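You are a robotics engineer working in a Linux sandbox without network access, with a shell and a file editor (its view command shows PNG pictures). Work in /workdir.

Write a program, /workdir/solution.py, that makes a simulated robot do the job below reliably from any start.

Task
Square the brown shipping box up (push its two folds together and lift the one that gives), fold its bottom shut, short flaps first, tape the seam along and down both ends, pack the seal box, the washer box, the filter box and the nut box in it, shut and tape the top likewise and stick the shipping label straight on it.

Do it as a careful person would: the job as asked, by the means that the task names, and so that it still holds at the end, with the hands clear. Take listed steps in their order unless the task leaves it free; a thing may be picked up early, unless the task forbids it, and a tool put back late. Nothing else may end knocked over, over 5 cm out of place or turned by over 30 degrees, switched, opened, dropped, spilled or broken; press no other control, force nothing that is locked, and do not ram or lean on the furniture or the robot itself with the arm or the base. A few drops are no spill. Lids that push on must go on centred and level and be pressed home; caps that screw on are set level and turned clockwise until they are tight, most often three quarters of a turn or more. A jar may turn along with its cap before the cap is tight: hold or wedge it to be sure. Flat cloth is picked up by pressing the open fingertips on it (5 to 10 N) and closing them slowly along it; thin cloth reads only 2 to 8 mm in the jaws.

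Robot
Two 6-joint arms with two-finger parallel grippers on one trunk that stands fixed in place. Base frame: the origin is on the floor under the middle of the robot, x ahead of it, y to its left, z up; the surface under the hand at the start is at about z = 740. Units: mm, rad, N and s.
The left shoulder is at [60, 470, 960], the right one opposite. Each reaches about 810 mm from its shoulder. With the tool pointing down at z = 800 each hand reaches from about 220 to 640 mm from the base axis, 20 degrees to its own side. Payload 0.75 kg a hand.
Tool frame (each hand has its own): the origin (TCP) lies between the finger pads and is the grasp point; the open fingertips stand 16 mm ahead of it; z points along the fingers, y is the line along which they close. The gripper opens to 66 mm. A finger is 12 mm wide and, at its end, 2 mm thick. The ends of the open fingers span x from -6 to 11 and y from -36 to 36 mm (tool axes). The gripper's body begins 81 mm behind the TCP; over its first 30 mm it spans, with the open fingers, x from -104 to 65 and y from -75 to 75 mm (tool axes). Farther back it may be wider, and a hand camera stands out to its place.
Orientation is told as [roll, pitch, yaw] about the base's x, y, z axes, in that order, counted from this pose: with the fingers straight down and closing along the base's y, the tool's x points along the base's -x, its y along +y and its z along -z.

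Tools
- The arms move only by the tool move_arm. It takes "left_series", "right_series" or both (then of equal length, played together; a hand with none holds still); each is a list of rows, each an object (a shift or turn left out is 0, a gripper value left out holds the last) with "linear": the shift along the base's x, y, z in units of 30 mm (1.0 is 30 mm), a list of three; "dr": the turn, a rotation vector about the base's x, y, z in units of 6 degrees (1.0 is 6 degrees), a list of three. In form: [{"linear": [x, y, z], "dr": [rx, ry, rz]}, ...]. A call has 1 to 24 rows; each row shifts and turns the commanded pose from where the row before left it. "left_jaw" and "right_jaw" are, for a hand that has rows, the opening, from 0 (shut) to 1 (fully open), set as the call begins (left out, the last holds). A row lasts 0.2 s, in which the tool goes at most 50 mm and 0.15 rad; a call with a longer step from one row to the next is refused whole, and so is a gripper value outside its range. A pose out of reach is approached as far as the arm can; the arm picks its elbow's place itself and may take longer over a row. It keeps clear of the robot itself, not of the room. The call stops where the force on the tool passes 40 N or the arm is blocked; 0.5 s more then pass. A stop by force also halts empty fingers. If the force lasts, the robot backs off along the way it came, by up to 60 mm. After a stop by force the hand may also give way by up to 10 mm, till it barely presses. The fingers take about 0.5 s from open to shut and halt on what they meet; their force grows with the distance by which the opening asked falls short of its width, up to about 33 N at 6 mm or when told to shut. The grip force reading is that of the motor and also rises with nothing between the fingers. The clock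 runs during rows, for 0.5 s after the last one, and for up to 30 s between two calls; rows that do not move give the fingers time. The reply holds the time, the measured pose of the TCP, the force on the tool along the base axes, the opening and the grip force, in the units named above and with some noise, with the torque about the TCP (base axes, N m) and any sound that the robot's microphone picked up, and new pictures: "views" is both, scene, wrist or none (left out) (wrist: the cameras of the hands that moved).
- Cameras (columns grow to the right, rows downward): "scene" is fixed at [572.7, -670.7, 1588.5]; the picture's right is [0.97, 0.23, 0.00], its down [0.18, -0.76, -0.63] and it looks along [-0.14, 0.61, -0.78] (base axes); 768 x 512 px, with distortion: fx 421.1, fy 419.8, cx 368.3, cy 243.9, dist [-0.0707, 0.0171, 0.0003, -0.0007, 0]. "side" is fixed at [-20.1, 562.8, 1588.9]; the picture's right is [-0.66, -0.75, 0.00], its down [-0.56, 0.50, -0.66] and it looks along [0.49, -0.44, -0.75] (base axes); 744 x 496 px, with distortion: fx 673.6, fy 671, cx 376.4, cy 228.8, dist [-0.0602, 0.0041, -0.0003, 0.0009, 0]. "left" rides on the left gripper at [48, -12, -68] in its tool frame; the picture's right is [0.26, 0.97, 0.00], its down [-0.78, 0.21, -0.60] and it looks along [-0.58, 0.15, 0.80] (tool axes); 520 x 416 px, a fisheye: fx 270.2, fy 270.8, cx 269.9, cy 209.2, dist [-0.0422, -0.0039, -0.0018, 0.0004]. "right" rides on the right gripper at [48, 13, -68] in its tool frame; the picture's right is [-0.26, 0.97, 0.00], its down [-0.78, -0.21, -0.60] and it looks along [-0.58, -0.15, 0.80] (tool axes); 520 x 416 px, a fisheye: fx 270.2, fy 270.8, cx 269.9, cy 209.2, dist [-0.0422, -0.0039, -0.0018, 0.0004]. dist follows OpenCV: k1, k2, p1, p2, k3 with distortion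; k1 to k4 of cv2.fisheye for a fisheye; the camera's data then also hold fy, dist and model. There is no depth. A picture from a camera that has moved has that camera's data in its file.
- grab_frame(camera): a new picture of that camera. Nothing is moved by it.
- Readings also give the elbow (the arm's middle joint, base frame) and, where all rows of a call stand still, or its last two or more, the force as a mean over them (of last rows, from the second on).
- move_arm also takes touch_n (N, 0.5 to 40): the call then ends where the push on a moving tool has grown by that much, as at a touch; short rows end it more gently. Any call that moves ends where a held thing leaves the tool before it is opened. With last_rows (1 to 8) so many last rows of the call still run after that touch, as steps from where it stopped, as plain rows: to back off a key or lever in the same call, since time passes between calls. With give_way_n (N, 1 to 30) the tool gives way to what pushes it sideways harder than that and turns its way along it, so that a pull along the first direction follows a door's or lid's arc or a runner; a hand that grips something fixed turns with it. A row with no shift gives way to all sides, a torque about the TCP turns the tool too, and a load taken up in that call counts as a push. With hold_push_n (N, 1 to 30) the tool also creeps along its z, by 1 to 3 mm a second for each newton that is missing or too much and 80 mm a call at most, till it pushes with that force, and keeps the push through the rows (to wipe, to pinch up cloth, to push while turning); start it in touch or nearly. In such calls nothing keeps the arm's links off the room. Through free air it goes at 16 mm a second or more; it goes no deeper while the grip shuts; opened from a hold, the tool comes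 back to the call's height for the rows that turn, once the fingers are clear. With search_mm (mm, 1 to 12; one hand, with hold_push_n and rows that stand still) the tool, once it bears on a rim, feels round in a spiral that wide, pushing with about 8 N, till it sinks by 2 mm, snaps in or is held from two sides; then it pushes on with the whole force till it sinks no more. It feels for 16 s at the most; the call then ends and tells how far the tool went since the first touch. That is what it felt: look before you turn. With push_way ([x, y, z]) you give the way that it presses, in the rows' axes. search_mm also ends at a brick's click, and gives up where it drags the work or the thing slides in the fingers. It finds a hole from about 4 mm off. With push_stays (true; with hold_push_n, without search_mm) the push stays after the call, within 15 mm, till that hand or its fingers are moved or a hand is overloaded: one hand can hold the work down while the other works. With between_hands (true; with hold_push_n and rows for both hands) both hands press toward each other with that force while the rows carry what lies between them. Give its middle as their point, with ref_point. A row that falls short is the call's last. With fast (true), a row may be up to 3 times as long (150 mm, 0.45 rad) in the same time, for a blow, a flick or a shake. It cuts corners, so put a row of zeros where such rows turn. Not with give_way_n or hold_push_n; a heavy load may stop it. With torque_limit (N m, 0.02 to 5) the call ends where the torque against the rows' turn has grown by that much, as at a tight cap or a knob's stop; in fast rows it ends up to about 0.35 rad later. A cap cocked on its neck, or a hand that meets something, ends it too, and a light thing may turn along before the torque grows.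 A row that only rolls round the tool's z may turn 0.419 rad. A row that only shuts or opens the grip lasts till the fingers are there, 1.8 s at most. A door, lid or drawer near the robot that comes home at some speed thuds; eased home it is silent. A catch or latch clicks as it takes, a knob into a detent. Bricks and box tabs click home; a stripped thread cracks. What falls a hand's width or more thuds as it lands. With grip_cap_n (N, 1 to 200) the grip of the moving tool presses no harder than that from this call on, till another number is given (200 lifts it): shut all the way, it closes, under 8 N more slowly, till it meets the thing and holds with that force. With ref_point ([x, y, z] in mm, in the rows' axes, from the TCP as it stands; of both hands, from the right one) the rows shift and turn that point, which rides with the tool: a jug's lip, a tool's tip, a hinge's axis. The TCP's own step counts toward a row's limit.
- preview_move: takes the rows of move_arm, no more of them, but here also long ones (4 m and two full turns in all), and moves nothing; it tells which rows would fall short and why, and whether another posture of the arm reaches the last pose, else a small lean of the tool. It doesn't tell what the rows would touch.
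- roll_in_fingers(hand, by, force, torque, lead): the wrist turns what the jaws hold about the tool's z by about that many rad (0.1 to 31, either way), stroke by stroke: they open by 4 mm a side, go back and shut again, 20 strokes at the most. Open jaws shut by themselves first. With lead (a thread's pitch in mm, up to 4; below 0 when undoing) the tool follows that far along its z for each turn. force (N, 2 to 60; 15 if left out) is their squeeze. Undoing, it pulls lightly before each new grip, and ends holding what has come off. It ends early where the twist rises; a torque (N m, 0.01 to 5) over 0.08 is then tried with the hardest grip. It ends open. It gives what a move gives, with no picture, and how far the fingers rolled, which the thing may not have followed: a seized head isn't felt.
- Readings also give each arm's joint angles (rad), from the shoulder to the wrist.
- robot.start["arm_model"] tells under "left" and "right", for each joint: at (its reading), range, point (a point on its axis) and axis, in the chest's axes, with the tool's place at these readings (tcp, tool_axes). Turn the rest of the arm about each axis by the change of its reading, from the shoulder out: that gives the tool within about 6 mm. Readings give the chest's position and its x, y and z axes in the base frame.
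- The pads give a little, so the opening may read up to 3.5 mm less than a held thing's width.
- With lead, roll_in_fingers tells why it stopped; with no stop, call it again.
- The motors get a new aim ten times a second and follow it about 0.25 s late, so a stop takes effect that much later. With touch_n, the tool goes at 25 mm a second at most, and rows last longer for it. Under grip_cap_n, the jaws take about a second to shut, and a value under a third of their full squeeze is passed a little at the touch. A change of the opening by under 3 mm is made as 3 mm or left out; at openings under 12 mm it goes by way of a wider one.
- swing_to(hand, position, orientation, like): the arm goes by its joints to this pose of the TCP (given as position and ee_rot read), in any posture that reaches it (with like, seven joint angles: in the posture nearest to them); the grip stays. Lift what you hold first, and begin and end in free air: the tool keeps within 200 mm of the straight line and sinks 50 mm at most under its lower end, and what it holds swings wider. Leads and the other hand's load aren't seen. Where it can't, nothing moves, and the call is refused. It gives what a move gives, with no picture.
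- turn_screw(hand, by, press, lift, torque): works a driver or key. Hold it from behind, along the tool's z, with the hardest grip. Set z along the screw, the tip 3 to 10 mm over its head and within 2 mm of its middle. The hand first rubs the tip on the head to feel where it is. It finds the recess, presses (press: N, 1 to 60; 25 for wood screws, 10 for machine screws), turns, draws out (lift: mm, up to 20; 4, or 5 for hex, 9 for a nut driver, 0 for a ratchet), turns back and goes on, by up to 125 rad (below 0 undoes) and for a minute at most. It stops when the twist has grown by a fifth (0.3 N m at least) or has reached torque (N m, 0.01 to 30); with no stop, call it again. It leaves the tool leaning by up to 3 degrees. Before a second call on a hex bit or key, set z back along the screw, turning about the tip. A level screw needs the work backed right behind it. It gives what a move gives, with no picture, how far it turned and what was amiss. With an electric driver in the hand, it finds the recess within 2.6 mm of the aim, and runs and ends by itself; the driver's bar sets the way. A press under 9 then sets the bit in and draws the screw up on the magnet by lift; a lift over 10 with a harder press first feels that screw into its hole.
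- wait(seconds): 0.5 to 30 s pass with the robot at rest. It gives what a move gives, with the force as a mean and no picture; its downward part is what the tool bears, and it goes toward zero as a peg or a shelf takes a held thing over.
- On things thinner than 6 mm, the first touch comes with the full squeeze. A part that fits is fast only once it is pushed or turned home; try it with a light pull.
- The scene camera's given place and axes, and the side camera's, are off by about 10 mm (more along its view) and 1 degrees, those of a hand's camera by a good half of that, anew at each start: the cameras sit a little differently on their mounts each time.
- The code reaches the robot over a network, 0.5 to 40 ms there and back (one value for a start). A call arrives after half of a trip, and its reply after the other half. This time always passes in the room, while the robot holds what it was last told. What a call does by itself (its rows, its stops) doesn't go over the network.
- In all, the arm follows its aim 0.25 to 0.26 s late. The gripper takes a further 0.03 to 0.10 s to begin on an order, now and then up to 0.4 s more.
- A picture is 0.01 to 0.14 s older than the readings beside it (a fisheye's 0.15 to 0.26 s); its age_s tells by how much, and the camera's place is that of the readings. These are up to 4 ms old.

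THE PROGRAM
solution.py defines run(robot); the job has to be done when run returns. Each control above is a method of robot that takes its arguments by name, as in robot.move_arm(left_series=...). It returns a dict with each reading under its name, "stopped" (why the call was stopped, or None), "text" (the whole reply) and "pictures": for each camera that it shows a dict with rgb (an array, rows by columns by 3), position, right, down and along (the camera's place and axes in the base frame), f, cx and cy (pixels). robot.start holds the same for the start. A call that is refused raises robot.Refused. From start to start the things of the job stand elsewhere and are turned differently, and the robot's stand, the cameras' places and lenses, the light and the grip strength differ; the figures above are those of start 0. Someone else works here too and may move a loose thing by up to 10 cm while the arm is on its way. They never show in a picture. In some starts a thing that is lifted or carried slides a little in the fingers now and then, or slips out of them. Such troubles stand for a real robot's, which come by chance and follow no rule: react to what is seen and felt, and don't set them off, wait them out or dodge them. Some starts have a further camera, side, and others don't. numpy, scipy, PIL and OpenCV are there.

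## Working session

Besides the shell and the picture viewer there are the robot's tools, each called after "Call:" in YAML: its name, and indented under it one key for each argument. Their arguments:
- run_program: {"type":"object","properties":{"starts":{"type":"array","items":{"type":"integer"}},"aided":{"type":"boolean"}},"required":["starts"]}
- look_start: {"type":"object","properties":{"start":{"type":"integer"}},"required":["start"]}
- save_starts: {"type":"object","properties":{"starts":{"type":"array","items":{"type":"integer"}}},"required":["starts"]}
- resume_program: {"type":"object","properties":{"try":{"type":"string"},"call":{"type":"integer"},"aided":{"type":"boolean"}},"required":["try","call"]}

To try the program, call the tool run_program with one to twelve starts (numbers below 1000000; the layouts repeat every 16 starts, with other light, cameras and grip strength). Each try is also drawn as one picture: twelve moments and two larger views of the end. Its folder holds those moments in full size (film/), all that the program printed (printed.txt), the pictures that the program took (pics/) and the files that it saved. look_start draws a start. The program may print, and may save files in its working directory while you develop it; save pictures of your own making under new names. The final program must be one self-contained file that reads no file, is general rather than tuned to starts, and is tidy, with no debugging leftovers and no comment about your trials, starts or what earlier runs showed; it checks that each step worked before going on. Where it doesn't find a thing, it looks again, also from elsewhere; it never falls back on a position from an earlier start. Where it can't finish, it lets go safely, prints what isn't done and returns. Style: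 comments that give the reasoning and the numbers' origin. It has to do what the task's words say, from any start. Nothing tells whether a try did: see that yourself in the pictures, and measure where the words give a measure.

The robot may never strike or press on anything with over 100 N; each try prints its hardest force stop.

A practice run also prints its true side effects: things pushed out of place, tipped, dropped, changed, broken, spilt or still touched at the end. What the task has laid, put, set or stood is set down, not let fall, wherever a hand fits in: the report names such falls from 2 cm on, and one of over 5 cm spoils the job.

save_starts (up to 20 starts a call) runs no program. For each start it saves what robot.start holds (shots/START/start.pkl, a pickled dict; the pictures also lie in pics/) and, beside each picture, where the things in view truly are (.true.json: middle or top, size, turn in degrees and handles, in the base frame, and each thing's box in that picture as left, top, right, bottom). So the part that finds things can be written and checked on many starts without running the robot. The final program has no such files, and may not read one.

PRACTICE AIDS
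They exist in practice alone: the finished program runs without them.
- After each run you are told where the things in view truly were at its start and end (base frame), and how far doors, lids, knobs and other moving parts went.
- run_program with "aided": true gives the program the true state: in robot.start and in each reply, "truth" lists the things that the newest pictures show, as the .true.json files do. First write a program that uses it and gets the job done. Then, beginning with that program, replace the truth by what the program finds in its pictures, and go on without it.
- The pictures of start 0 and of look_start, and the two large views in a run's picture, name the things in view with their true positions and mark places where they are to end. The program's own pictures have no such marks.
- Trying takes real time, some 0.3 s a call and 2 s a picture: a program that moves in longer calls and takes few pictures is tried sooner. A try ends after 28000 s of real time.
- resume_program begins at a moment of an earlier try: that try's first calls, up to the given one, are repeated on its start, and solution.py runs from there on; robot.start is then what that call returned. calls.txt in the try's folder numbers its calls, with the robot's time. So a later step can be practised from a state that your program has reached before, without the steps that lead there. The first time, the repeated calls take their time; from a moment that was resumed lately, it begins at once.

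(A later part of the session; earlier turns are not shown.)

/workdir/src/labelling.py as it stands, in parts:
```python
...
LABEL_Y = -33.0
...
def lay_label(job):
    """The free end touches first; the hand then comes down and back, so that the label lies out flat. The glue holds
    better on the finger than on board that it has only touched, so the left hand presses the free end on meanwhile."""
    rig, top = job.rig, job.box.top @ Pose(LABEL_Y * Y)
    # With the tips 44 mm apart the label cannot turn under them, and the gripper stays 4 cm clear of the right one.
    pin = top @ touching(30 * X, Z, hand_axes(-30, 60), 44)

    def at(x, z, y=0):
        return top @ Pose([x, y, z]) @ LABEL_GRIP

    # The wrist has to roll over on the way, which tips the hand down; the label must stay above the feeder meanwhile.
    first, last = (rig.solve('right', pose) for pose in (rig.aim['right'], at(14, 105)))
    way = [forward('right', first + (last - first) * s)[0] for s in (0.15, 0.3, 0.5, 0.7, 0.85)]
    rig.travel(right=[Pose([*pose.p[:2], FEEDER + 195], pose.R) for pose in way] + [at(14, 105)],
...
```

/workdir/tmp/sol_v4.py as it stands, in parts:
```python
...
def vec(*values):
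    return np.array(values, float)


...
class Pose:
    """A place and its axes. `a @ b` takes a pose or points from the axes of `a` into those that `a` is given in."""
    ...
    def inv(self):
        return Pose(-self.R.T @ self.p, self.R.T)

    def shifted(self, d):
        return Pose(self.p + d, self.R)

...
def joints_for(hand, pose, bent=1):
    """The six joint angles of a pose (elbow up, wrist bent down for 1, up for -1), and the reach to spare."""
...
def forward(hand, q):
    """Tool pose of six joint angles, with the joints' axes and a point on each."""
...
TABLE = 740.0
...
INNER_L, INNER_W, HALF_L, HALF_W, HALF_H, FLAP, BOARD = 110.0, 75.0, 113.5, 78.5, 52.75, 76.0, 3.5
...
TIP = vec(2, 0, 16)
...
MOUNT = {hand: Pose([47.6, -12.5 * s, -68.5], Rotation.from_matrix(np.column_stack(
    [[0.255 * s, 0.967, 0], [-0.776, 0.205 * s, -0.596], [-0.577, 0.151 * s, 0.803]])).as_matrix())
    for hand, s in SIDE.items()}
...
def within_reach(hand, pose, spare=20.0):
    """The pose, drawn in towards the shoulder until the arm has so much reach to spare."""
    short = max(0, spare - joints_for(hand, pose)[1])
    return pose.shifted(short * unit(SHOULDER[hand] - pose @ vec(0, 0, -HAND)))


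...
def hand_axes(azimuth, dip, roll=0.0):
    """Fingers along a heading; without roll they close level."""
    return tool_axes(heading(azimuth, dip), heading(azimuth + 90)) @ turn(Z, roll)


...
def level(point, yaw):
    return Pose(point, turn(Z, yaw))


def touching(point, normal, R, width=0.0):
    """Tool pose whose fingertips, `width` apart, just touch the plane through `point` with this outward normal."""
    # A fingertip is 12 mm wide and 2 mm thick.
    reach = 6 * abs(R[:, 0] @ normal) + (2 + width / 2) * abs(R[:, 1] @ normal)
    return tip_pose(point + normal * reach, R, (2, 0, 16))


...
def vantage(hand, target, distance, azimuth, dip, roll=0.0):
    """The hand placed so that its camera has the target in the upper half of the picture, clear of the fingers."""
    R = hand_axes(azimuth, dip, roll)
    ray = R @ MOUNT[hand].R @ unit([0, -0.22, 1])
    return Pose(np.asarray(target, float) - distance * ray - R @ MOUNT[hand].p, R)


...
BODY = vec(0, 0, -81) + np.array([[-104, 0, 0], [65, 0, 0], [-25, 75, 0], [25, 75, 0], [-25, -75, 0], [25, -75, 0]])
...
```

View /workdir/tmp/v.png

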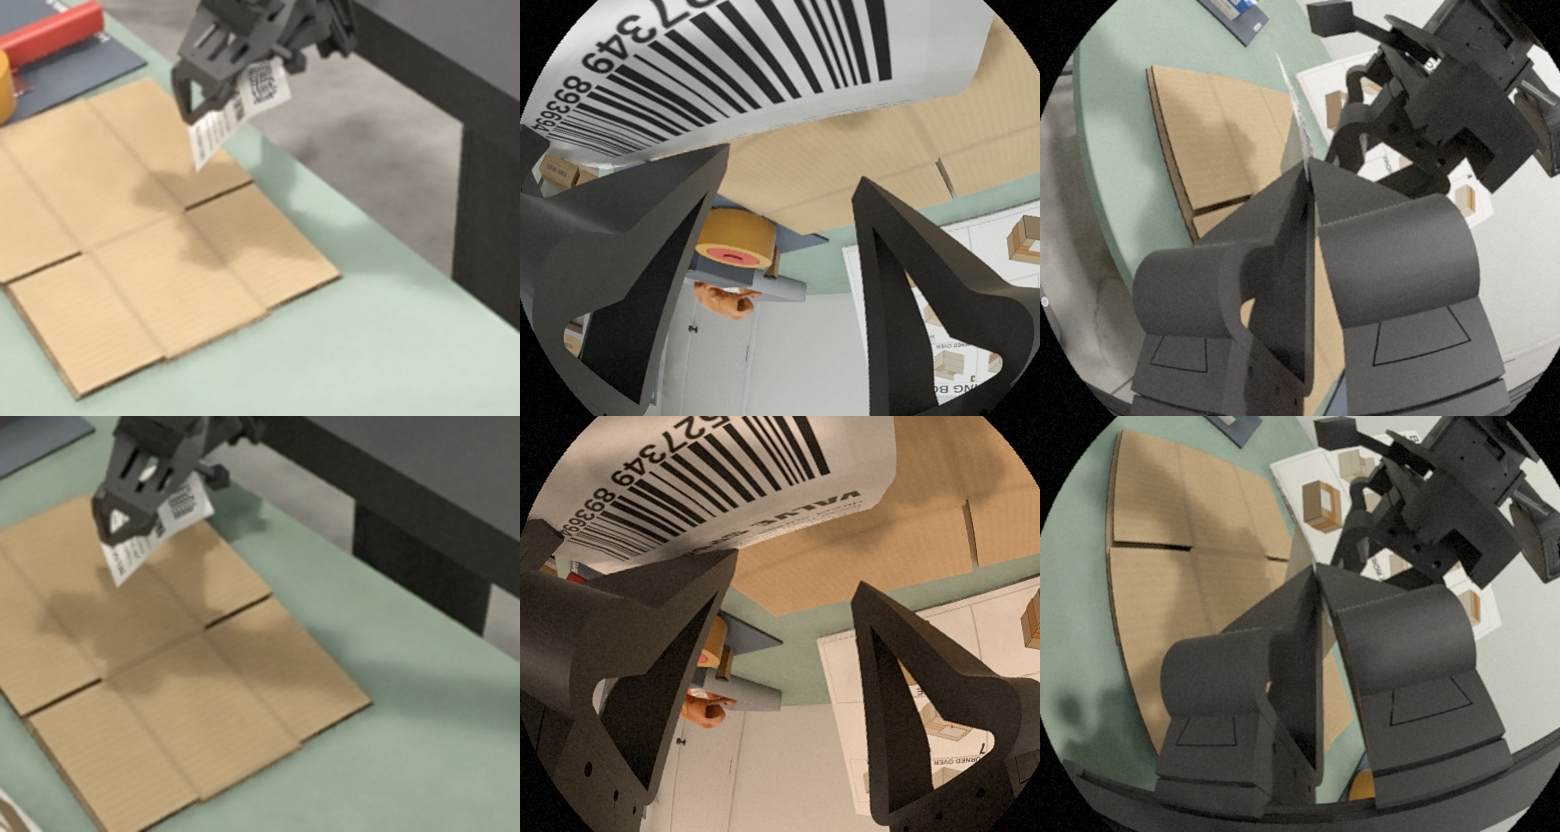

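```bash
cd /workdir && cut -c1-180 runs/111_start536/log.txt runs/111_start528/log.txt; sed -i "s/hand_axes(-30, 60), 44)/hand_axes(-40, 60), 44)/" src/labelling.py && ./build && python3 tmp/unused.py | tail -2 && ./build /workdir/tmp/sol_v5.py && diff tmp/sol_v4.py tmp/sol_v5.py; cat > tmp/pin2.py <<'EOF'
import sys
sys.path.insert(0,'/workdir'); sys.path.insert(0,'/workdir/src')
from main import *
for c in ((409,-45),(415,-55),(400,-20),(400,30),(400,45)):
    top=level([*c,TABLE+2*HALF_H],-30)@Pose(LABEL_Y*Y)
    p=top@touching(30*X,Z,hand_axes(-40,60),44); v=within_reach('left',vantage('left', top @ vec(0, 0, 70), 230, -40, 88))
    a,b=joints_for('left',v)[0],joints_for('left',within_reach('left',p.shifted(60*Z)))[0]
    print(c,np.round(joints_for('left',p)[0],2),[round(joints_for('left',p.shifted(z*Z))[1]) for z in (0,14,60)],[np.round(top.inv()@(forward('left',a+(b-a)*s)[0]@TIP)).tolist() for s in (0,.33,.66,1)])
print(np.round(top.inv()@p@BODY),np.round(top.inv()@p@MOUNT['left'].p))
EOF
./py tmp/pin2.py
```

```text
=== survey t1 n1
  see#2 the flat box q0.92 n222 [497 13 740 -5 2] | [499 9 742] y-95.0 t0 c2 
calibration n 8 chi 0.63 [0.3 0.2 -0.1 -0.7 1.4 -1.8] [-0.4 -0.2 0.3 0.6 2.4 -3.5]
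  see#8 the tape gun q0.78 n66 [39 3 0 0 0 3] | 
=== air t30 n32
  see#9 the label q1.00 n86 [534 -459 822 2] | [543 -457 821] y-87.0 t0
  see#10 the label q1.00 n66 [531 -460 822 3] | [543 -457 821] y-87.0 t0
  see#11 the label held q0.71 n79 [1 3 0 -10 -2 4 40] | [395 -39 924] y-118.0 t37
askew -2.4
pinned l e[-1 1 8] F[-2 3 2] r e[-1 2 0] F[0 -4 3] [499 9 742] y-95.0 t0 c2 
tips [22 -30 -7] [-43 -54 20]
Traceback (most recent call last):
  File "/workdir/dev2.py", line 97, in drive
    pickle.dump(dict(t=job.rig.reply['t'],job={k:v for k,v in job.__dict__.items() if k!='rig'},rig={k:v for k,v in job.rig.__dict__.items() if k not in('robot','reply','views')}),
    ~~~~~~~~~~~^^^^^^^^^^^^^^^^^^^^^^^^^^^^^^^^^^^^^^^^^^^^^^^^^^^^^^^^^^^^^^^^^^^^^^^^^^^^^^^^^^^^^^^^^^^^^^^^^^^^^^^^^^^^^^^^^^^^^^^^^^^^^^^^^^^^^^^^^^^^^^^^^^^^^^^^^^^^^^^^^^^^^
AttributeError: Can't get local object 'run.<locals>.air.<locals>.<lambda>'

=== survey t1 n1
  see#2 the flat box q0.42 n90 [408 -41 740 -13 2] | [438 69 742] y-101.0 t0 c2 
  see#3 the flat box q0.92 n209 [444 73 740 -12 2] | [438 69 742] y-101.0 t0 c2 
calibration n 8 chi 0.57 [0.6 -0.4 0.3 0.0 -2.5 2.0] [-0.7 -0.2 -0.0 -0.1 0.7 -1.3]
  see#9 the tape gun q0.86 n68 [-37 -2 0 0 0 -4] | 
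=== air t34 n36
  see#10 the label q1.00 n88 [436 -470 822 -5] | [439 -465 821] y-94.0 t0
  see#11 the label q0.96 n51 [434 -470 822 -3] | [439 -465 821] y-94.0 t0
  see#12 the label held q0.69 n75 [1 -2 -1 -10 -0 4 38] | [384 -44 916] y-118.0 t38
askew -1.9
pinned l e[1 3 5] F[1 -1 2] r e[-1 2 0] F[-0 -3 3] [438 69 742] y-101.0 t0 c2 
tips [24 -27 -9] [-42 -54 21]
Traceback (most recent call last):
  File "/workdir/dev2.py", line 97, in drive
    pickle.dump(dict(t=job.rig.reply['t'],job={k:v for k,v in job.__dict__.items() if k!='rig'},rig={k:v for k,v in job.rig.__dict__.items() if k not in('robot','reply','views')}),
    ~~~~~~~~~~~^^^^^^^^^^^^^^^^^^^^^^^^^^^^^^^^^^^^^^^^^^^^^^^^^^^^^^^^^^^^^^^^^^^^^^^^^^^^^^^^^^^^^^^^^^^^^^^^^^^^^^^^^^^^^^^^^^^^^^^^^^^^^^^^^^^^^^^^^^^^^^^^^^^^^^^^^^^^^^^^^^^^^
AttributeError: Can't get local object 'run.<locals>.air.<locals>.<lambda>'

/workdir/built.py 2226 lines
outline unused {'spacing', 'margin'} missing set() shadows set()
long []
/workdir/tmp/sol_v5.py 2226 lines
174c174,175
<         self.known = np.maximum(ramp(self.light, 40, 75), ramp(np.abs(r - b), 0.15, 0.3) * ramp(self.light, 12, 25))
---
>         tinted = ramp(np.abs(self.red - self.blue), 0.15, 0.3)
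>         self.known = np.maximum(ramp(self.light, 40, 75), tinted * ramp(self.light, 12, 25))
790,791c791,794
< # Logarithms of red and of blue over green of brown board; what a camera shows beyond that is its colour cast.
< CARDBOARD = vec(0.2, -0.36)
---
> # Logarithms of red and of blue over green of brown board and of white paper; what a camera shows beyond that is its
> # colour cast.
> CARDBOARD, PAPER = vec(0.2, -0.36), vec(0.03, -0.07)
> TABLE_MIDDLE = vec(440, 0, TABLE)
819a823,831
> def balance_colours(rig):
>     """Under a warm cast the table would pass for brown board. The brightest 3 % of a look over it are the white
>     instruction board, which gives each camera's cast to within 0.06."""
>     for hand, view in zip(HANDS, look_at(rig, HANDS, TABLE_MIDDLE, 420, 72, 18)):
>         brightness = view.image.sum(-1)
>         white = brightness >= np.percentile(brightness, 97)
>         rig.cast[hand] = rig.cast[hand] + [np.median(tint[white]) for tint in (view.red, view.blue)] - PAPER
> 
> 
827c839
<     return sight(rig, HANDS, vec(440, 0, TABLE), examine, 'the flat box', 420).x
---
>     return sight(rig, HANDS, TABLE_MIDDLE, examine, 'the flat box', 420).x
916c928
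<         rig.cast[hand] = np.median(tints[hand], 0) - CARDBOARD
---
>         rig.cast[hand] = rig.cast[hand] + np.median(tints[hand], 0) - CARDBOARD
957a970
>     balance_colours(rig)
1857c1870
<         self.pose = adjusted(pose, fit.x)
---
>         self.pose, self.share = adjusted(pose, fit.x), fit.quality
2106c2119,2120
<     """The free end touches first and sticks; the hand then comes down and back, so that the label lies out flat."""
---
>     """The free end touches first; the hand then comes down and back, so that the label lies out flat. The glue holds
>     better on the finger than on board that it has only touched, so the left hand presses the free end on meanwhile."""
2107a2122,2123
>     # With the tips 44 mm apart the label cannot turn under them, and the gripper stays 4 cm clear of the right one.
>     pin = top @ touching(30 * X, Z, hand_axes(-40, 60), 44)
2122a2139,2141
>     rig.travel(left=pin.shifted(60 * Z), jaws={'left': 44})
>     rig.reach(left=pin.shifted(14 * Z), step=12)
>     rig.move(left=rig.loaded('left', pin, (-6 * Z, TIP)), step=6, rest=3)
2125a2145
>     rig.move(left=pin.shifted(30 * Z), step=8)
2128,2129c2148,2149
< def label_on_box(job):
<     """The label's pose, if it lies on the box's top."""
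---
> def label_on_box(job, share):
>     """The label's pose, if it lies on the box's top and so large a share of its outline shows where it should."""
2133c2153,2154
<     return level([*seen.pose.p[:2], top.p[2]], azimuth_of(seen.pose.R[:, 0])) if seen.quality > 0.7 else None
---
>     found = seen.quality > 0.7 and seen.share > share
>     return level([*seen.pose.p[:2], top.p[2]], azimuth_of(seen.pose.R[:, 0])) if found else None
2158c2179
<         label = label_on_box(job)
---
>         label = label_on_box(job, 0.5)
2164c2185
<     label = label_on_box(job)
---
>     label = label_on_box(job, 0.85)
2166c2187
<         raise Trouble('the label does not lie straight on the box')
---
>         raise Trouble('the label does not lie flat and straight on the box')
(409, -45) [ 0.96  0.88  0.93  0.18  0.84 -0.35] [40, 38, 29] [[-107.0, 31.0, 161.0], [-60.0, 14.0, 124.0], [-15.0, 3.0, 92.0], [30.0, 0.0, 63.0]]
(415, -55) [ 0.96  0.94  0.81  0.17  0.89 -0.33] [29, 27, 18] [[-115.0, 36.0, 157.0], [-66.0, 18.0, 121.0], [-19.0, 6.0, 90.0], [28.0, 1.0, 62.0]]
(400, -20) [ 0.95  0.77  1.14  0.2   0.74 -0.39] [65, 63, 54] [[-89.0, 20.0, 171.0], [-47.0, 5.0, 130.0], [-7.0, -2.0, 94.0], [30.0, -0.0, 63.0]]
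(400, 30) [ 0.89  0.63  1.39  0.28  0.64 -0.52] [105, 102, 92] [[-60.0, 2.0, 188.0], [-24.0, -10.0, 141.0], [6.0, -12.0, 100.0], [30.0, 0.0, 63.0]]
(400, 45) [ 0.87  0.59  1.46  0.31  0.62 -0.56] [116, 114, 103] [[-51.0, -2.0, 193.0], [-17.0, -13.0, 145.0], [10.0, -14.0, 102.0], [30.0, 0.0, 63.0]]
[[ 63. -28. 140.]
 [-49.  66.  56.]
 [ 59.  74. 101.]
 [ 26. 101.  76.]
 [-37. -41. 101.]
 [-71. -13.  76.]] [-41.  43.  53.]
```

```bash
cd /workdir && cp tmp/sol_v5.py solution.py && python3 -c "import solution; print('ok')" && grep -c "rig.note\|# dev\|/workdir" solution.py
```

```text
ok
0
```

Call:
run_program:
  starts: [528,536,557,545,547,549,550,553,559,552,544,558]
  aided: false

```text
start 528: the program ran to its end; ended at 1037 s after 760 calls; force stops 0; side effects: none; picture: runs/112_start528/film.png
truly, at the start (base frame, mm): brown shipping box middle [438.0, 69.0, 742.0], turned -101.0 degrees; seal box middle [442.0, 400.0, 764.0], turned -44.0 degrees; brown shipping box inside top [394.0, 78.0, 818.0], turned -101.0 degrees; washer box middle [513.0, 470.0, 766.0], turned -49.0 degrees; filter box middle [533.0, 307.0, 763.0], turned -47.0 degrees; nut box middle [604.0, 377.0, 765.0], turned -43.0 degrees; shipping label middle [439.0, -465.0, 821.0], turned -94.0 degrees; brown shipping box back bottom flap middle [321.0, -60.0, 751.0], turned to 0.0 degrees (shut 90.0, open 0.0); brown shipping box back wall middle [408.0, -78.0, 751.0], turned to 178.0 degrees (shut 90.0, open 0.0); order board middle [519.0, 392.0, 743.0], turned -136.0 degrees; brown shipping box right wall middle [401.0, -113.0, 744.0], turned to 2.0 degrees (shut 90.0, open 0.0); brown shipping box back top flap middle [495.0, -96.0, 751.0], turned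 to 0.0 degrees (shut 90.0, open 0.0); brown shipping box right top flap middle [484.0, -129.0, 744.0], turned to -0.0 degrees (shut 90.0, open 0.0); brown shipping box front bottom flap middle [351.0, 87.0, 742.0], turned to 0.0 degrees (shut 90.0, open 0.0); brown shipping box left bottom flap middle [362.0, 120.0, 748.0], turned to 0.0 degrees (shut 90.0, open 0.0); brown shipping box left wall middle [445.0, 103.0, 748.0], turned to 2.0 degrees (shut 90.0, open 0.0)
truly, at the end (base frame, mm): brown shipping box middle [367.0, -51.0, 792.0], turned 152.0 degrees; seal box middle [406.0, -22.0, 764.0], turned -117.0 degrees; brown shipping box inside top [403.0, 17.0, 748.0], turned 152.0 degrees; washer box middle [421.0, 53.0, 767.0], turned -28.0 degrees; filter box middle [351.0, 11.0, 764.0], turned -118.0 degrees; nut box middle [390.0, -6.0, 803.0], turned -119.0 degrees; shipping label middle [387.0, -6.0, 845.0], turned -117.0 degrees; red tape gun middle [418.0, -327.0, 775.0], turned -3.0 degrees; label feeder middle [465.0, -467.0, 783.0], turned -94.0 degrees; tape gun board middle [409.0, -397.0, 743.0], turned -94.0 degrees; order board middle [520.0, 392.0, 743.0], turned -136.0 degrees; brown shipping box right top flap middle [337.0, 54.0, 839.0], turned to 90.0 degrees (shut 90.0, open 0.0)
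truly, parts that move: brown shipping box back bottom flap turns from 90 (shut) to 0 (open) degrees: 0 at the start, -2.8 to 90.3 on the way, 90 at the end; brown shipping box back wall turns from 90 (shut) to 0 (open) degrees: 178 at the start, 45 to 178 on the way, 91.6 at the end; brown shipping box right wall turns from 90 (shut) to 0 (open) degrees: 2 at the start, 2 to 135 on the way, 88.4 at the end; brown shipping box back top flap turns from 90 (shut) to 0 (open) degrees: 0 at the start, -92.8 to 90.3 on the way, 90.1 at the end; brown shipping box right top flap turns from 90 (shut) to 0 (open) degrees: -0 at the start, -0 to 138.8 on the way, 90 at the end; brown shipping box front bottom flap turns from 90 (shut) to 0 (open) degrees: 0 at the start, -2.5 to 90.3 on the way, 90 at the end; brown shipping box left bottom flap turns from 90 (shut) to 0 (open) degrees: 0 at the start, -0.2 to 148.9 on the way, 89.7 at the end; brown shipping box left wall turns from 90 (shut) to 0 (open) degrees: 2 at the start, 2 to 97.4 on the way, 88.4 at the end
Done after 31 s: find the box and the tape gun.
Done after 161 s: square the box up.
Done after 189 s: stand it bottom up.
Done after 283 s: fold the bottom shut.
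Done after 405 s: tape the bottom.
Done after 475 s: turn the box over.
Done after 661 s: pack the four small boxes.
Done after 782 s: fold the top shut.
Done after 907 s: tape the top.
Done after 1032 s: stick the label on.

start 536: the program ran to its end; ended at 1376 s after 1007 calls; force stops 0; side effects: none; picture: runs/112_start536/film.png
truly, at the start (base frame, mm): brown shipping box middle [499.0, 9.0, 742.0], turned -95.0 degrees; seal box middle [633.0, 361.0, 764.0], turned 133.0 degrees; brown shipping box inside top [455.0, 12.0, 818.0], turned -95.0 degrees; washer box middle [557.0, 296.0, 766.0], turned 128.0 degrees; filter box middle [548.0, 460.0, 763.0], turned 130.0 degrees; nut box middle [472.0, 394.0, 765.0], turned 134.0 degrees; shipping label middle [543.0, -457.0, 821.0], turned -87.0 degrees; brown shipping box back bottom flap middle [398.0, -133.0, 751.0], turned to 0.0 degrees (shut 90.0, open 0.0); brown shipping box front bottom flap middle [411.0, 16.0, 742.0], turned to 0.0 degrees (shut 90.0, open 0.0); brown shipping box back wall middle [487.0, -141.0, 751.0], turned to 178.0 degrees (shut 90.0, open 0.0); brown shipping box left bottom flap middle [417.0, 51.0, 748.0], turned to 0.0 degrees (shut 90.0, open 0.0); brown shipping box left wall middle [502.0, 44.0, 748.0], turned to 2.0 degrees (shut 90.0, open 0.0); brown shipping box back top flap middle [575.0, -148.0, 751.0], turned to 0.0 degrees (shut 90.0, open 0.0); red tape gun middle [496.0, -324.0, 775.0], turned 3.0 degrees; order board middle [556.0, 374.0, 743.0], turned 41.0 degrees; brown shipping box front top flap middle [588.0, 1.0, 742.0], turned to 0.0 degrees (shut 90.0, open 0.0)
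truly, at the end (base frame, mm): brown shipping box middle [397.0, -103.0, 792.0], turned 154.0 degrees; seal box middle [436.0, -72.0, 764.0], turned 65.0 degrees; brown shipping box inside top [430.0, -34.0, 748.0], turned 154.0 degrees; washer box middle [447.0, 4.0, 767.0], turned 156.0 degrees; filter box middle [382.0, -45.0, 765.0], turned 65.0 degrees; nut box middle [422.0, -57.0, 800.0], turned 65.0 degrees; shipping label middle [415.0, -58.0, 845.0], turned -114.0 degrees; red tape gun middle [497.0, -330.0, 775.0], turned 1.0 degrees; tape gun board middle [504.0, -394.0, 743.0], turned -87.0 degrees; label feeder middle [569.0, -456.0, 783.0], turned -87.0 degrees; brown shipping box front top flap middle [413.0, -68.0, 843.0], turned to 90.3 degrees (shut 90.0, open 0.0); order board middle [556.0, 375.0, 743.0], turned 41.0 degrees
truly, parts that move: brown shipping box back bottom flap turns from 90 (shut) to 0 (open) degrees: 0 at the start, -3.3 to 90.3 on the way, 90 at the end; brown shipping box front bottom flap turns from 90 (shut) to 0 (open) degrees: 0 at the start, -3.1 to 90.3 on the way, 90 at the end; brown shipping box back wall turns from 90 (shut) to 0 (open) degrees: 178 at the start, 45 to 178 on the way, 91.4 at the end; brown shipping box left bottom flap turns from 90 (shut) to 0 (open) degrees: 0 at the start, -0.4 to 148.2 on the way, 89.7 at the end; brown shipping box left wall turns from 90 (shut) to 0 (open) degrees: 2 at the start, 2 to 96.4 on the way, 88.6 at the end; brown shipping box back top flap turns from 90 (shut) to 0 (open) degrees: 0 at the start, -88.5 to 90.4 on the way, 90.1 at the end; brown shipping box front top flap turns from 90 (shut) to 0 (open) degrees: 0 at the start, -89.2 to 90.4 on the way, 90.3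 at the end; brown shipping box left top flap turns from 90 (shut) to 0 (open) degrees: 0 at the start, 0 to 152.6 on the way, 91.1 at the end
Done after 28 s: find the box and the tape gun.
Snag: the box has got away from the left fingertip.
Done after 226 s: square the box up.
Done after 252 s: stand it bottom up.
Done after 347 s: fold the bottom shut.
Done after 469 s: tape the bottom.
Done after 537 s: turn the box over.
Done after 724 s: pack the four small boxes.
Done after 847 s: fold the top shut.
Snag: stopped in row 5 (right hand): the held thing left the tool; the commanded pose is now the measured one.
Done after 1262 s: tape the top.
Done after 1371 s: stick the label on.

start 557: the program ran to its end; ended at 1099 s after 810 calls; force stops 0; side effects: none; picture: runs/112_start557/film.png
truly, at the start (base frame, mm): brown shipping box middle [473.0, 56.0, 742.0], turned -108.0 degrees; seal box middle [405.0, 257.0, 764.0], turned 10.0 degrees; brown shipping box inside top [430.0, 70.0, 818.0], turned -108.0 degrees; washer box middle [391.0, 356.0, 766.0], turned 5.0 degrees; filter box middle [534.0, 276.0, 763.0], turned 7.0 degrees; nut box middle [520.0, 375.0, 765.0], turned 11.0 degrees; shipping label middle [503.0, -499.0, 821.0], turned -86.0 degrees; brown shipping box back bottom flap middle [342.0, -59.0, 751.0], turned to 0.0 degrees (shut 90.0, open 0.0); brown shipping box right bottom flap middle [335.0, -94.0, 744.0], turned to -0.0 degrees (shut 90.0, open 0.0); brown shipping box back wall middle [426.0, -87.0, 751.0], turned to 178.0 degrees (shut 90.0, open 0.0); order board middle [458.0, 315.0, 743.0], turned -82.0 degrees; brown shipping box back top flap middle [511.0, -114.0, 751.0], turned to 0.0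 degrees (shut 90.0, open 0.0); brown shipping box front bottom flap middle [388.0, 83.0, 742.0], turned to 0.0 degrees (shut 90.0, open 0.0); brown shipping box left bottom flap middle [403.0, 116.0, 748.0], turned to 0.0 degrees (shut 90.0, open 0.0); brown shipping box left wall middle [483.0, 89.0, 748.0], turned to 2.0 degrees (shut 90.0, open 0.0); brown shipping box front top flap middle [557.0, 29.0, 742.0], turned to 0.0 degrees (shut 90.0, open 0.0)
truly, at the end (base frame, mm): brown shipping box middle [365.0, -88.0, 792.0], turned 151.0 degrees; seal box middle [408.0, -57.0, 764.0], turned 60.0 degrees; brown shipping box inside top [402.0, -21.0, 748.0], turned 151.0 degrees; washer box middle [422.0, 16.0, 767.0], turned -27.0 degrees; filter box middle [354.0, -29.0, 764.0], turned -120.0 degrees; nut box middle [395.0, -43.0, 800.0], turned -118.0 degrees; shipping label middle [384.0, -47.0, 845.0], turned -117.0 degrees; red tape gun middle [457.0, -364.0, 775.0], turned 4.0 degrees; tape gun board middle [464.0, -436.0, 743.0], turned -86.0 degrees; order board middle [457.0, 316.0, 743.0], turned -82.0 degrees; label feeder middle [529.0, -497.0, 783.0], turned -86.0 degrees; brown shipping box front top flap middle [383.0, -54.0, 843.0], turned to 90.3 degrees (shut 90.0, open 0.0); wiping cloth middle [474.0, 640.0, 766.0], its own corners [[575.0, 605.0, 742.0], [476.0, 635.0, 741.0], [346.0, 710.0, 741.0], [471.0, 601.0, 781.0]], 17% lying open
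truly, parts that move: brown shipping box back bottom flap turns from 90 (shut) to 0 (open) degrees: 0 at the start, -12.8 to 90.3 on the way, 90 at the end; brown shipping box right bottom flap turns from 90 (shut) to 0 (open) degrees: -0 at the start, -15.8 to 150.4 on the way, 89.7 at the end; brown shipping box back wall turns from 90 (shut) to 0 (open) degrees: 178 at the start, 45 to 178 on the way, 91.5 at the end; brown shipping box back top flap turns from 90 (shut) to 0 (open) degrees: 0 at the start, -91.1 to 90.3 on the way, 90.1 at the end; brown shipping box front bottom flap turns from 90 (shut) to 0 (open) degrees: 0 at the start, -3.6 to 90.3 on the way, 90 at the end; brown shipping box left bottom flap turns from 90 (shut) to 0 (open) degrees: 0 at the start, 0 to 149.1 on the way, 89.7 at the end; brown shipping box left wall turns from 90 (shut) to 0 (open) degrees: 2 at the start, 2 to 97.9 on the way, 88.5 at the end; brown shipping box front top flap turns from 90 (shut) to 0 (open) degrees: 0 at the start, -90.1 to 90.4 on the way, 90.3 at the end
Done after 29 s: find the box and the tape gun.
Snag: the box has got away from the left fingertip.
Done after 229 s: square the box up.
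Done after 256 s: stand it bottom up.
Done after 347 s: fold the bottom shut.
Done after 472 s: tape the bottom.
Done after 543 s: turn the box over.
Done after 737 s: pack the four small boxes.
Done after 857 s: fold the top shut.
Done after 979 s: tape the top.
Done after 1094 s: stick the label on.

start 545: the program ran to its end; ended at 1033 s after 741 calls; force stops 0; side effects: none; picture: runs/112_start545/film.png
truly, at the start (base frame, mm): brown shipping box middle [388.0, 7.0, 742.0], turned -77.0 degrees; seal box middle [445.0, 306.0, 764.0], turned -10.0 degrees; brown shipping box inside top [344.0, -4.0, 818.0], turned -77.0 degrees; washer box middle [465.0, 404.0, 766.0], turned -15.0 degrees; filter box middle [572.0, 279.0, 763.0], turned -13.0 degrees; nut box middle [593.0, 377.0, 765.0], turned -9.0 degrees; shipping label middle [464.0, -464.0, 821.0], turned -89.0 degrees; brown shipping box left bottom flap middle [297.0, 21.0, 748.0], turned to 0.0 degrees (shut 90.0, open 0.0); brown shipping box front bottom flap middle [301.0, -14.0, 742.0], turned to 0.0 degrees (shut 90.0, open 0.0); brown shipping box back bottom flap middle [336.0, -160.0, 751.0], turned to 0.0 degrees (shut 90.0, open 0.0); brown shipping box left wall middle [380.0, 41.0, 748.0], turned to 2.0 degrees (shut 90.0, open 0.0); brown shipping box left top flap middle [462.0, 60.0, 748.0], turned to 0.0 degrees (shut 90.0, open 0.0); brown shipping box back wall middle [422.0, -139.0, 751.0], turned to 178.0 degrees (shut 90.0, open 0.0); brown shipping box right bottom flap middle [348.0, -193.0, 744.0], turned to -0.0 degrees (shut 90.0, open 0.0); order board middle [514.0, 342.0, 743.0], turned -102.0 degrees; brown shipping box front top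 flap middle [474.0, 27.0, 742.0], turned to 0.0 degrees (shut 90.0, open 0.0)
truly, at the end (base frame, mm): brown shipping box middle [361.0, -59.0, 792.0], turned 149.0 degrees; seal box middle [403.0, -35.0, 764.0], turned -121.0 degrees; brown shipping box inside top [401.0, 7.0, 748.0], turned 149.0 degrees; washer box middle [417.0, 42.0, 767.0], turned -29.0 degrees; filter box middle [352.0, -1.0, 764.0], turned -122.0 degrees; nut box middle [389.0, -20.0, 800.0], turned -120.0 degrees; shipping label middle [384.0, -15.0, 845.0], turned -119.0 degrees; red tape gun middle [422.0, -329.0, 775.0], turned 2.0 degrees; label feeder middle [490.0, -464.0, 783.0], turned -89.0 degrees; tape gun board middle [428.0, -400.0, 743.0], turned -89.0 degrees; order board middle [514.0, 342.0, 743.0], turned -102.0 degrees; brown shipping box right top flap middle [337.0, 47.0, 839.0], turned to 90.0 degrees (shut 90.0, open 0.0)
truly, parts that move: brown shipping box left bottom flap turns from 90 (shut) to 0 (open) degrees: 0 at the start, -0.3 to 148.5 on the way, 89.7 at the end; brown shipping box front bottom flap turns from 90 (shut) to 0 (open) degrees: 0 at the start, -2.3 to 90.3 on the way, 90 at the end; brown shipping box back bottom flap turns from 90 (shut) to 0 (open) degrees: 0 at the start, -2.6 to 90.3 on the way, 90 at the end; brown shipping box left wall turns from 90 (shut) to 0 (open) degrees: 2 at the start, 2 to 97.5 on the way, 88.5 at the end; brown shipping box left top flap turns from 90 (shut) to 0 (open) degrees: 0 at the start, 0 to 152.6 on the way, 91.4 at the end; brown shipping box back wall turns from 90 (shut) to 0 (open) degrees: 178 at the start, 45 to 178 on the way, 91.5 at the end; brown shipping box right bottom flap turns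 from 90 (shut) to 0 (open) degrees: -0 at the start, -0 to 150.2 on the way, 89.7 at the end; brown shipping box front top flap turns from 90 (shut) to 0 (open) degrees: 0 at the start, -89 to 90.4 on the way, 90.3 at the end
Done after 30 s: find the box and the tape gun.
Done after 157 s: square the box up.
Done after 184 s: stand it bottom up.
Done after 277 s: fold the bottom shut.
Done after 400 s: tape the bottom.
Done after 471 s: turn the box over.
Done after 664 s: pack the four small boxes.
Done after 787 s: fold the top shut.
Done after 911 s: tape the top.
Done after 1028 s: stick the label on.

start 547: the program ran to its end; ended at 1026 s after 748 calls; force stops 0; side effects: none; picture: runs/112_start547/film.png
truly, at the start (base frame, mm): brown shipping box middle [445.0, 50.0, 742.0], turned -110.0 degrees; seal box middle [622.0, 430.0, 764.0], turned 164.0 degrees; brown shipping box inside top [403.0, 65.0, 818.0], turned -110.0 degrees; washer box middle [592.0, 334.0, 766.0], turned 159.0 degrees; filter box middle [499.0, 470.0, 763.0], turned 161.0 degrees; nut box middle [468.0, 375.0, 765.0], turned 165.0 degrees; shipping label middle [482.0, -448.0, 821.0], turned -96.0 degrees; brown shipping box back bottom flap middle [311.0, -61.0, 751.0], turned to 0.0 degrees (shut 90.0, open 0.0); brown shipping box back wall middle [395.0, -91.0, 751.0], turned to 178.0 degrees (shut 90.0, open 0.0); brown shipping box back top flap middle [478.0, -121.0, 751.0], turned to 0.0 degrees (shut 90.0, open 0.0); brown shipping box front bottom flap middle [361.0, 80.0, 742.0], turned to 0.0 degrees (shut 90.0, open 0.0); brown shipping box left bottom flap middle [377.0, 112.0, 748.0], turned to 0.0 degrees (shut 90.0, open 0.0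); brown shipping box left wall middle [457.0, 83.0, 748.0], turned to 2.0 degrees (shut 90.0, open 0.0); brown shipping box front top flap middle [529.0, 21.0, 742.0], turned to 0.0 degrees (shut 90.0, open 0.0); brown shipping box left top flap middle [537.0, 55.0, 748.0], turned to 0.0 degrees (shut 90.0, open 0.0); order board middle [550.0, 401.0, 743.0], turned 72.0 degrees
truly, at the end (base frame, mm): brown shipping box middle [367.0, -95.0, 792.0], turned 152.0 degrees; seal box middle [410.0, -66.0, 764.0], turned 63.0 degrees; brown shipping box inside top [403.0, -28.0, 748.0], turned 152.0 degrees; washer box middle [418.0, 11.0, 767.0], turned 154.0 degrees; filter box middle [352.0, -31.0, 764.0], turned 61.0 degrees; nut box middle [391.0, -49.0, 804.0], turned 61.0 degrees; shipping label middle [388.0, -49.0, 845.0], turned -116.0 degrees; red tape gun middle [456.0, -310.0, 775.0], turned -6.0 degrees; label feeder middle [508.0, -451.0, 783.0], turned -96.0 degrees; tape gun board middle [454.0, -380.0, 743.0], turned -96.0 degrees; brown shipping box front top flap middle [385.0, -62.0, 843.0], turned to 90.3 degrees (shut 90.0, open 0.0); order board middle [550.0, 401.0, 743.0], turned 72.0 degrees; brown shipping box left top flap middle [466.0, -63.0, 838.0], turned to 92.1 degrees (shut 90.0, open 0.0)
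truly, parts that move: brown shipping box back bottom flap turns from 90 (shut) to 0 (open) degrees: 0 at the start, -3.3 to 90.3 on the way, 90 at the end; brown shipping box back wall turns from 90 (shut) to 0 (open) degrees: 178 at the start, 45 to 178 on the way, 91.4 at the end; brown shipping box back top flap turns from 90 (shut) to 0 (open) degrees: 0 at the start, -88.8 to 90.4 on the way, 90.1 at the end; brown shipping box front bottom flap turns from 90 (shut) to 0 (open) degrees: 0 at the start, -3 to 90.3 on the way, 90 at the end; brown shipping box left bottom flap turns from 90 (shut) to 0 (open) degrees: 0 at the start, -0.5 to 147.3 on the way, 89.7 at the end; brown shipping box left wall turns from 90 (shut) to 0 (open) degrees: 2 at the start, 2 to 94.1 on the way, 88.6 at the end; brown shipping box front top flap turns from 90 (shut) to 0 (open) degrees: 0 at the start, -92.6 to 90.4 on the way, 90.3 at the end; brown shipping box left top flap turns from 90 (shut) to 0 (open) degrees: 0 at the start, 0 to 153.6 on the way, 92.1 at the end
Done after 29 s: find the box and the tape gun.
Done after 169 s: square the box up.
Done after 196 s: stand it bottom up.
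Done after 286 s: fold the bottom shut.
Done after 407 s: tape the bottom.
Done after 477 s: turn the box over.
Done after 660 s: pack the four small boxes.
Done after 782 s: fold the top shut.
Done after 905 s: tape the top.
Done after 1021 s: stick the label on.

start 549: the program ran to its end; ended at 1055 s after 755 calls; force stops 0; side effects: none; picture: runs/112_start549/film.png
truly, at the start (base frame, mm): brown shipping box middle [500.0, 33.0, 742.0], turned -88.0 degrees; seal box middle [603.0, 293.0, 764.0], turned 103.0 degrees; brown shipping box inside top [455.0, 32.0, 818.0], turned -88.0 degrees; washer box middle [504.0, 275.0, 766.0], turned 98.0 degrees; filter box middle [578.0, 421.0, 763.0], turned 100.0 degrees; nut box middle [480.0, 403.0, 765.0], turned 104.0 degrees; shipping label middle [486.0, -518.0, 821.0], turned -92.0 degrees; order board middle [542.0, 343.0, 743.0], turned 11.0 degrees; brown shipping box back bottom flap middle [416.0, -119.0, 751.0], turned to 0.0 degrees (shut 90.0, open 0.0); brown shipping box front bottom flap middle [411.0, 30.0, 742.0], turned to 0.0 degrees (shut 90.0, open 0.0); brown shipping box left bottom flap middle [414.0, 66.0, 748.0], turned to 0.0 degrees (shut 90.0, open 0.0); brown shipping box left wall middle [499.0, 69.0, 748.0], turned to 2.0 degrees (shut 90.0, open 0.0); brown shipping box back wall middle [505.0, -116.0, 751.0], turned to 178.0 degrees (shut 90.0, open 0.0); brown shipping box right wall middle [506.0, -152.0, 744.0], turned to 2.0 degrees (shut 90.0, open 0.0); brown shipping box left top flap middle [583.0, 72.0, 748.0], turned to 0.0 degrees (shut 90.0, open 0.0); wiping cloth middle [474.0, 640.0, 766.0], its own corners [[575.0, 605.0, 742.0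], [476.0, 635.0, 741.0], [346.0, 710.0, 741.0], [471.0, 601.0, 781.0]], 17% lying open
truly, at the end (base frame, mm): brown shipping box middle [368.0, -88.0, 792.0], turned 151.0 degrees; seal box middle [408.0, -60.0, 764.0], turned 62.0 degrees; brown shipping box inside top [406.0, -21.0, 748.0], turned 151.0 degrees; washer box middle [425.0, 15.0, 767.0], turned 153.0 degrees; filter box middle [351.0, -27.0, 764.0], turned 60.0 degrees; nut box middle [392.0, -46.0, 801.0], turned 64.0 degrees; shipping label middle [389.0, -48.0, 845.0], turned -118.0 degrees; red tape gun middle [451.0, -382.0, 775.0], turned -1.0 degrees; tape gun board middle [454.0, -452.0, 743.0], turned -92.0 degrees; label feeder middle [512.0, -519.0, 783.0], turned -92.0 degrees; order board middle [542.0, 343.0, 743.0], turned 11.0 degrees; brown shipping box front top flap middle [387.0, -55.0, 843.0], turned to 90.3 degrees (shut 90.0, open 0.0); wiping cloth middle [474.0, 640.0, 766.0], its own corners [[575.0, 605.0, 742.0], [476.0, 635.0, 741.0], [346.0, 710.0, 741.0], [471.0, 601.0, 781.0]], 17% lying open
truly, parts that move: brown shipping box back bottom flap turns from 90 (shut) to 0 (open) degrees: 0 at the start, -2.5 to 90.3 on the way, 90 at the end; brown shipping box front bottom flap turns from 90 (shut) to 0 (open) degrees: 0 at the start, -2.1 to 90.3 on the way, 90 at the end; brown shipping box left bottom flap turns from 90 (shut) to 0 (open) degrees: 0 at the start, -0.5 to 149.3 on the way, 89.7 at the end; brown shipping box left wall turns from 90 (shut) to 0 (open) degrees: 2 at the start, 2 to 135 on the way, 88.5 at the end; brown shipping box back wall turns from 90 (shut) to 0 (open) degrees: 178 at the start, 45 to 178 on the way, 91.5 at the end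; brown shipping box right wall turns from 90 (shut) to 0 (open) degrees: 2 at the start, 2 to 135 on the way, 88.5 at the end; brown shipping box left top flap turns from 90 (shut) to 0 (open) degrees: 0 at the start, 0 to 152.8 on the way, 91.5 at the end; brown shipping box back top flap turns from 90 (shut) to 0 (open) degrees: 0 at the start, -88 to 90.3 on the way, 90.1 at the end
Done after 30 s: find the box and the tape gun.
Done after 157 s: square the box up.
Done after 185 s: stand it bottom up.
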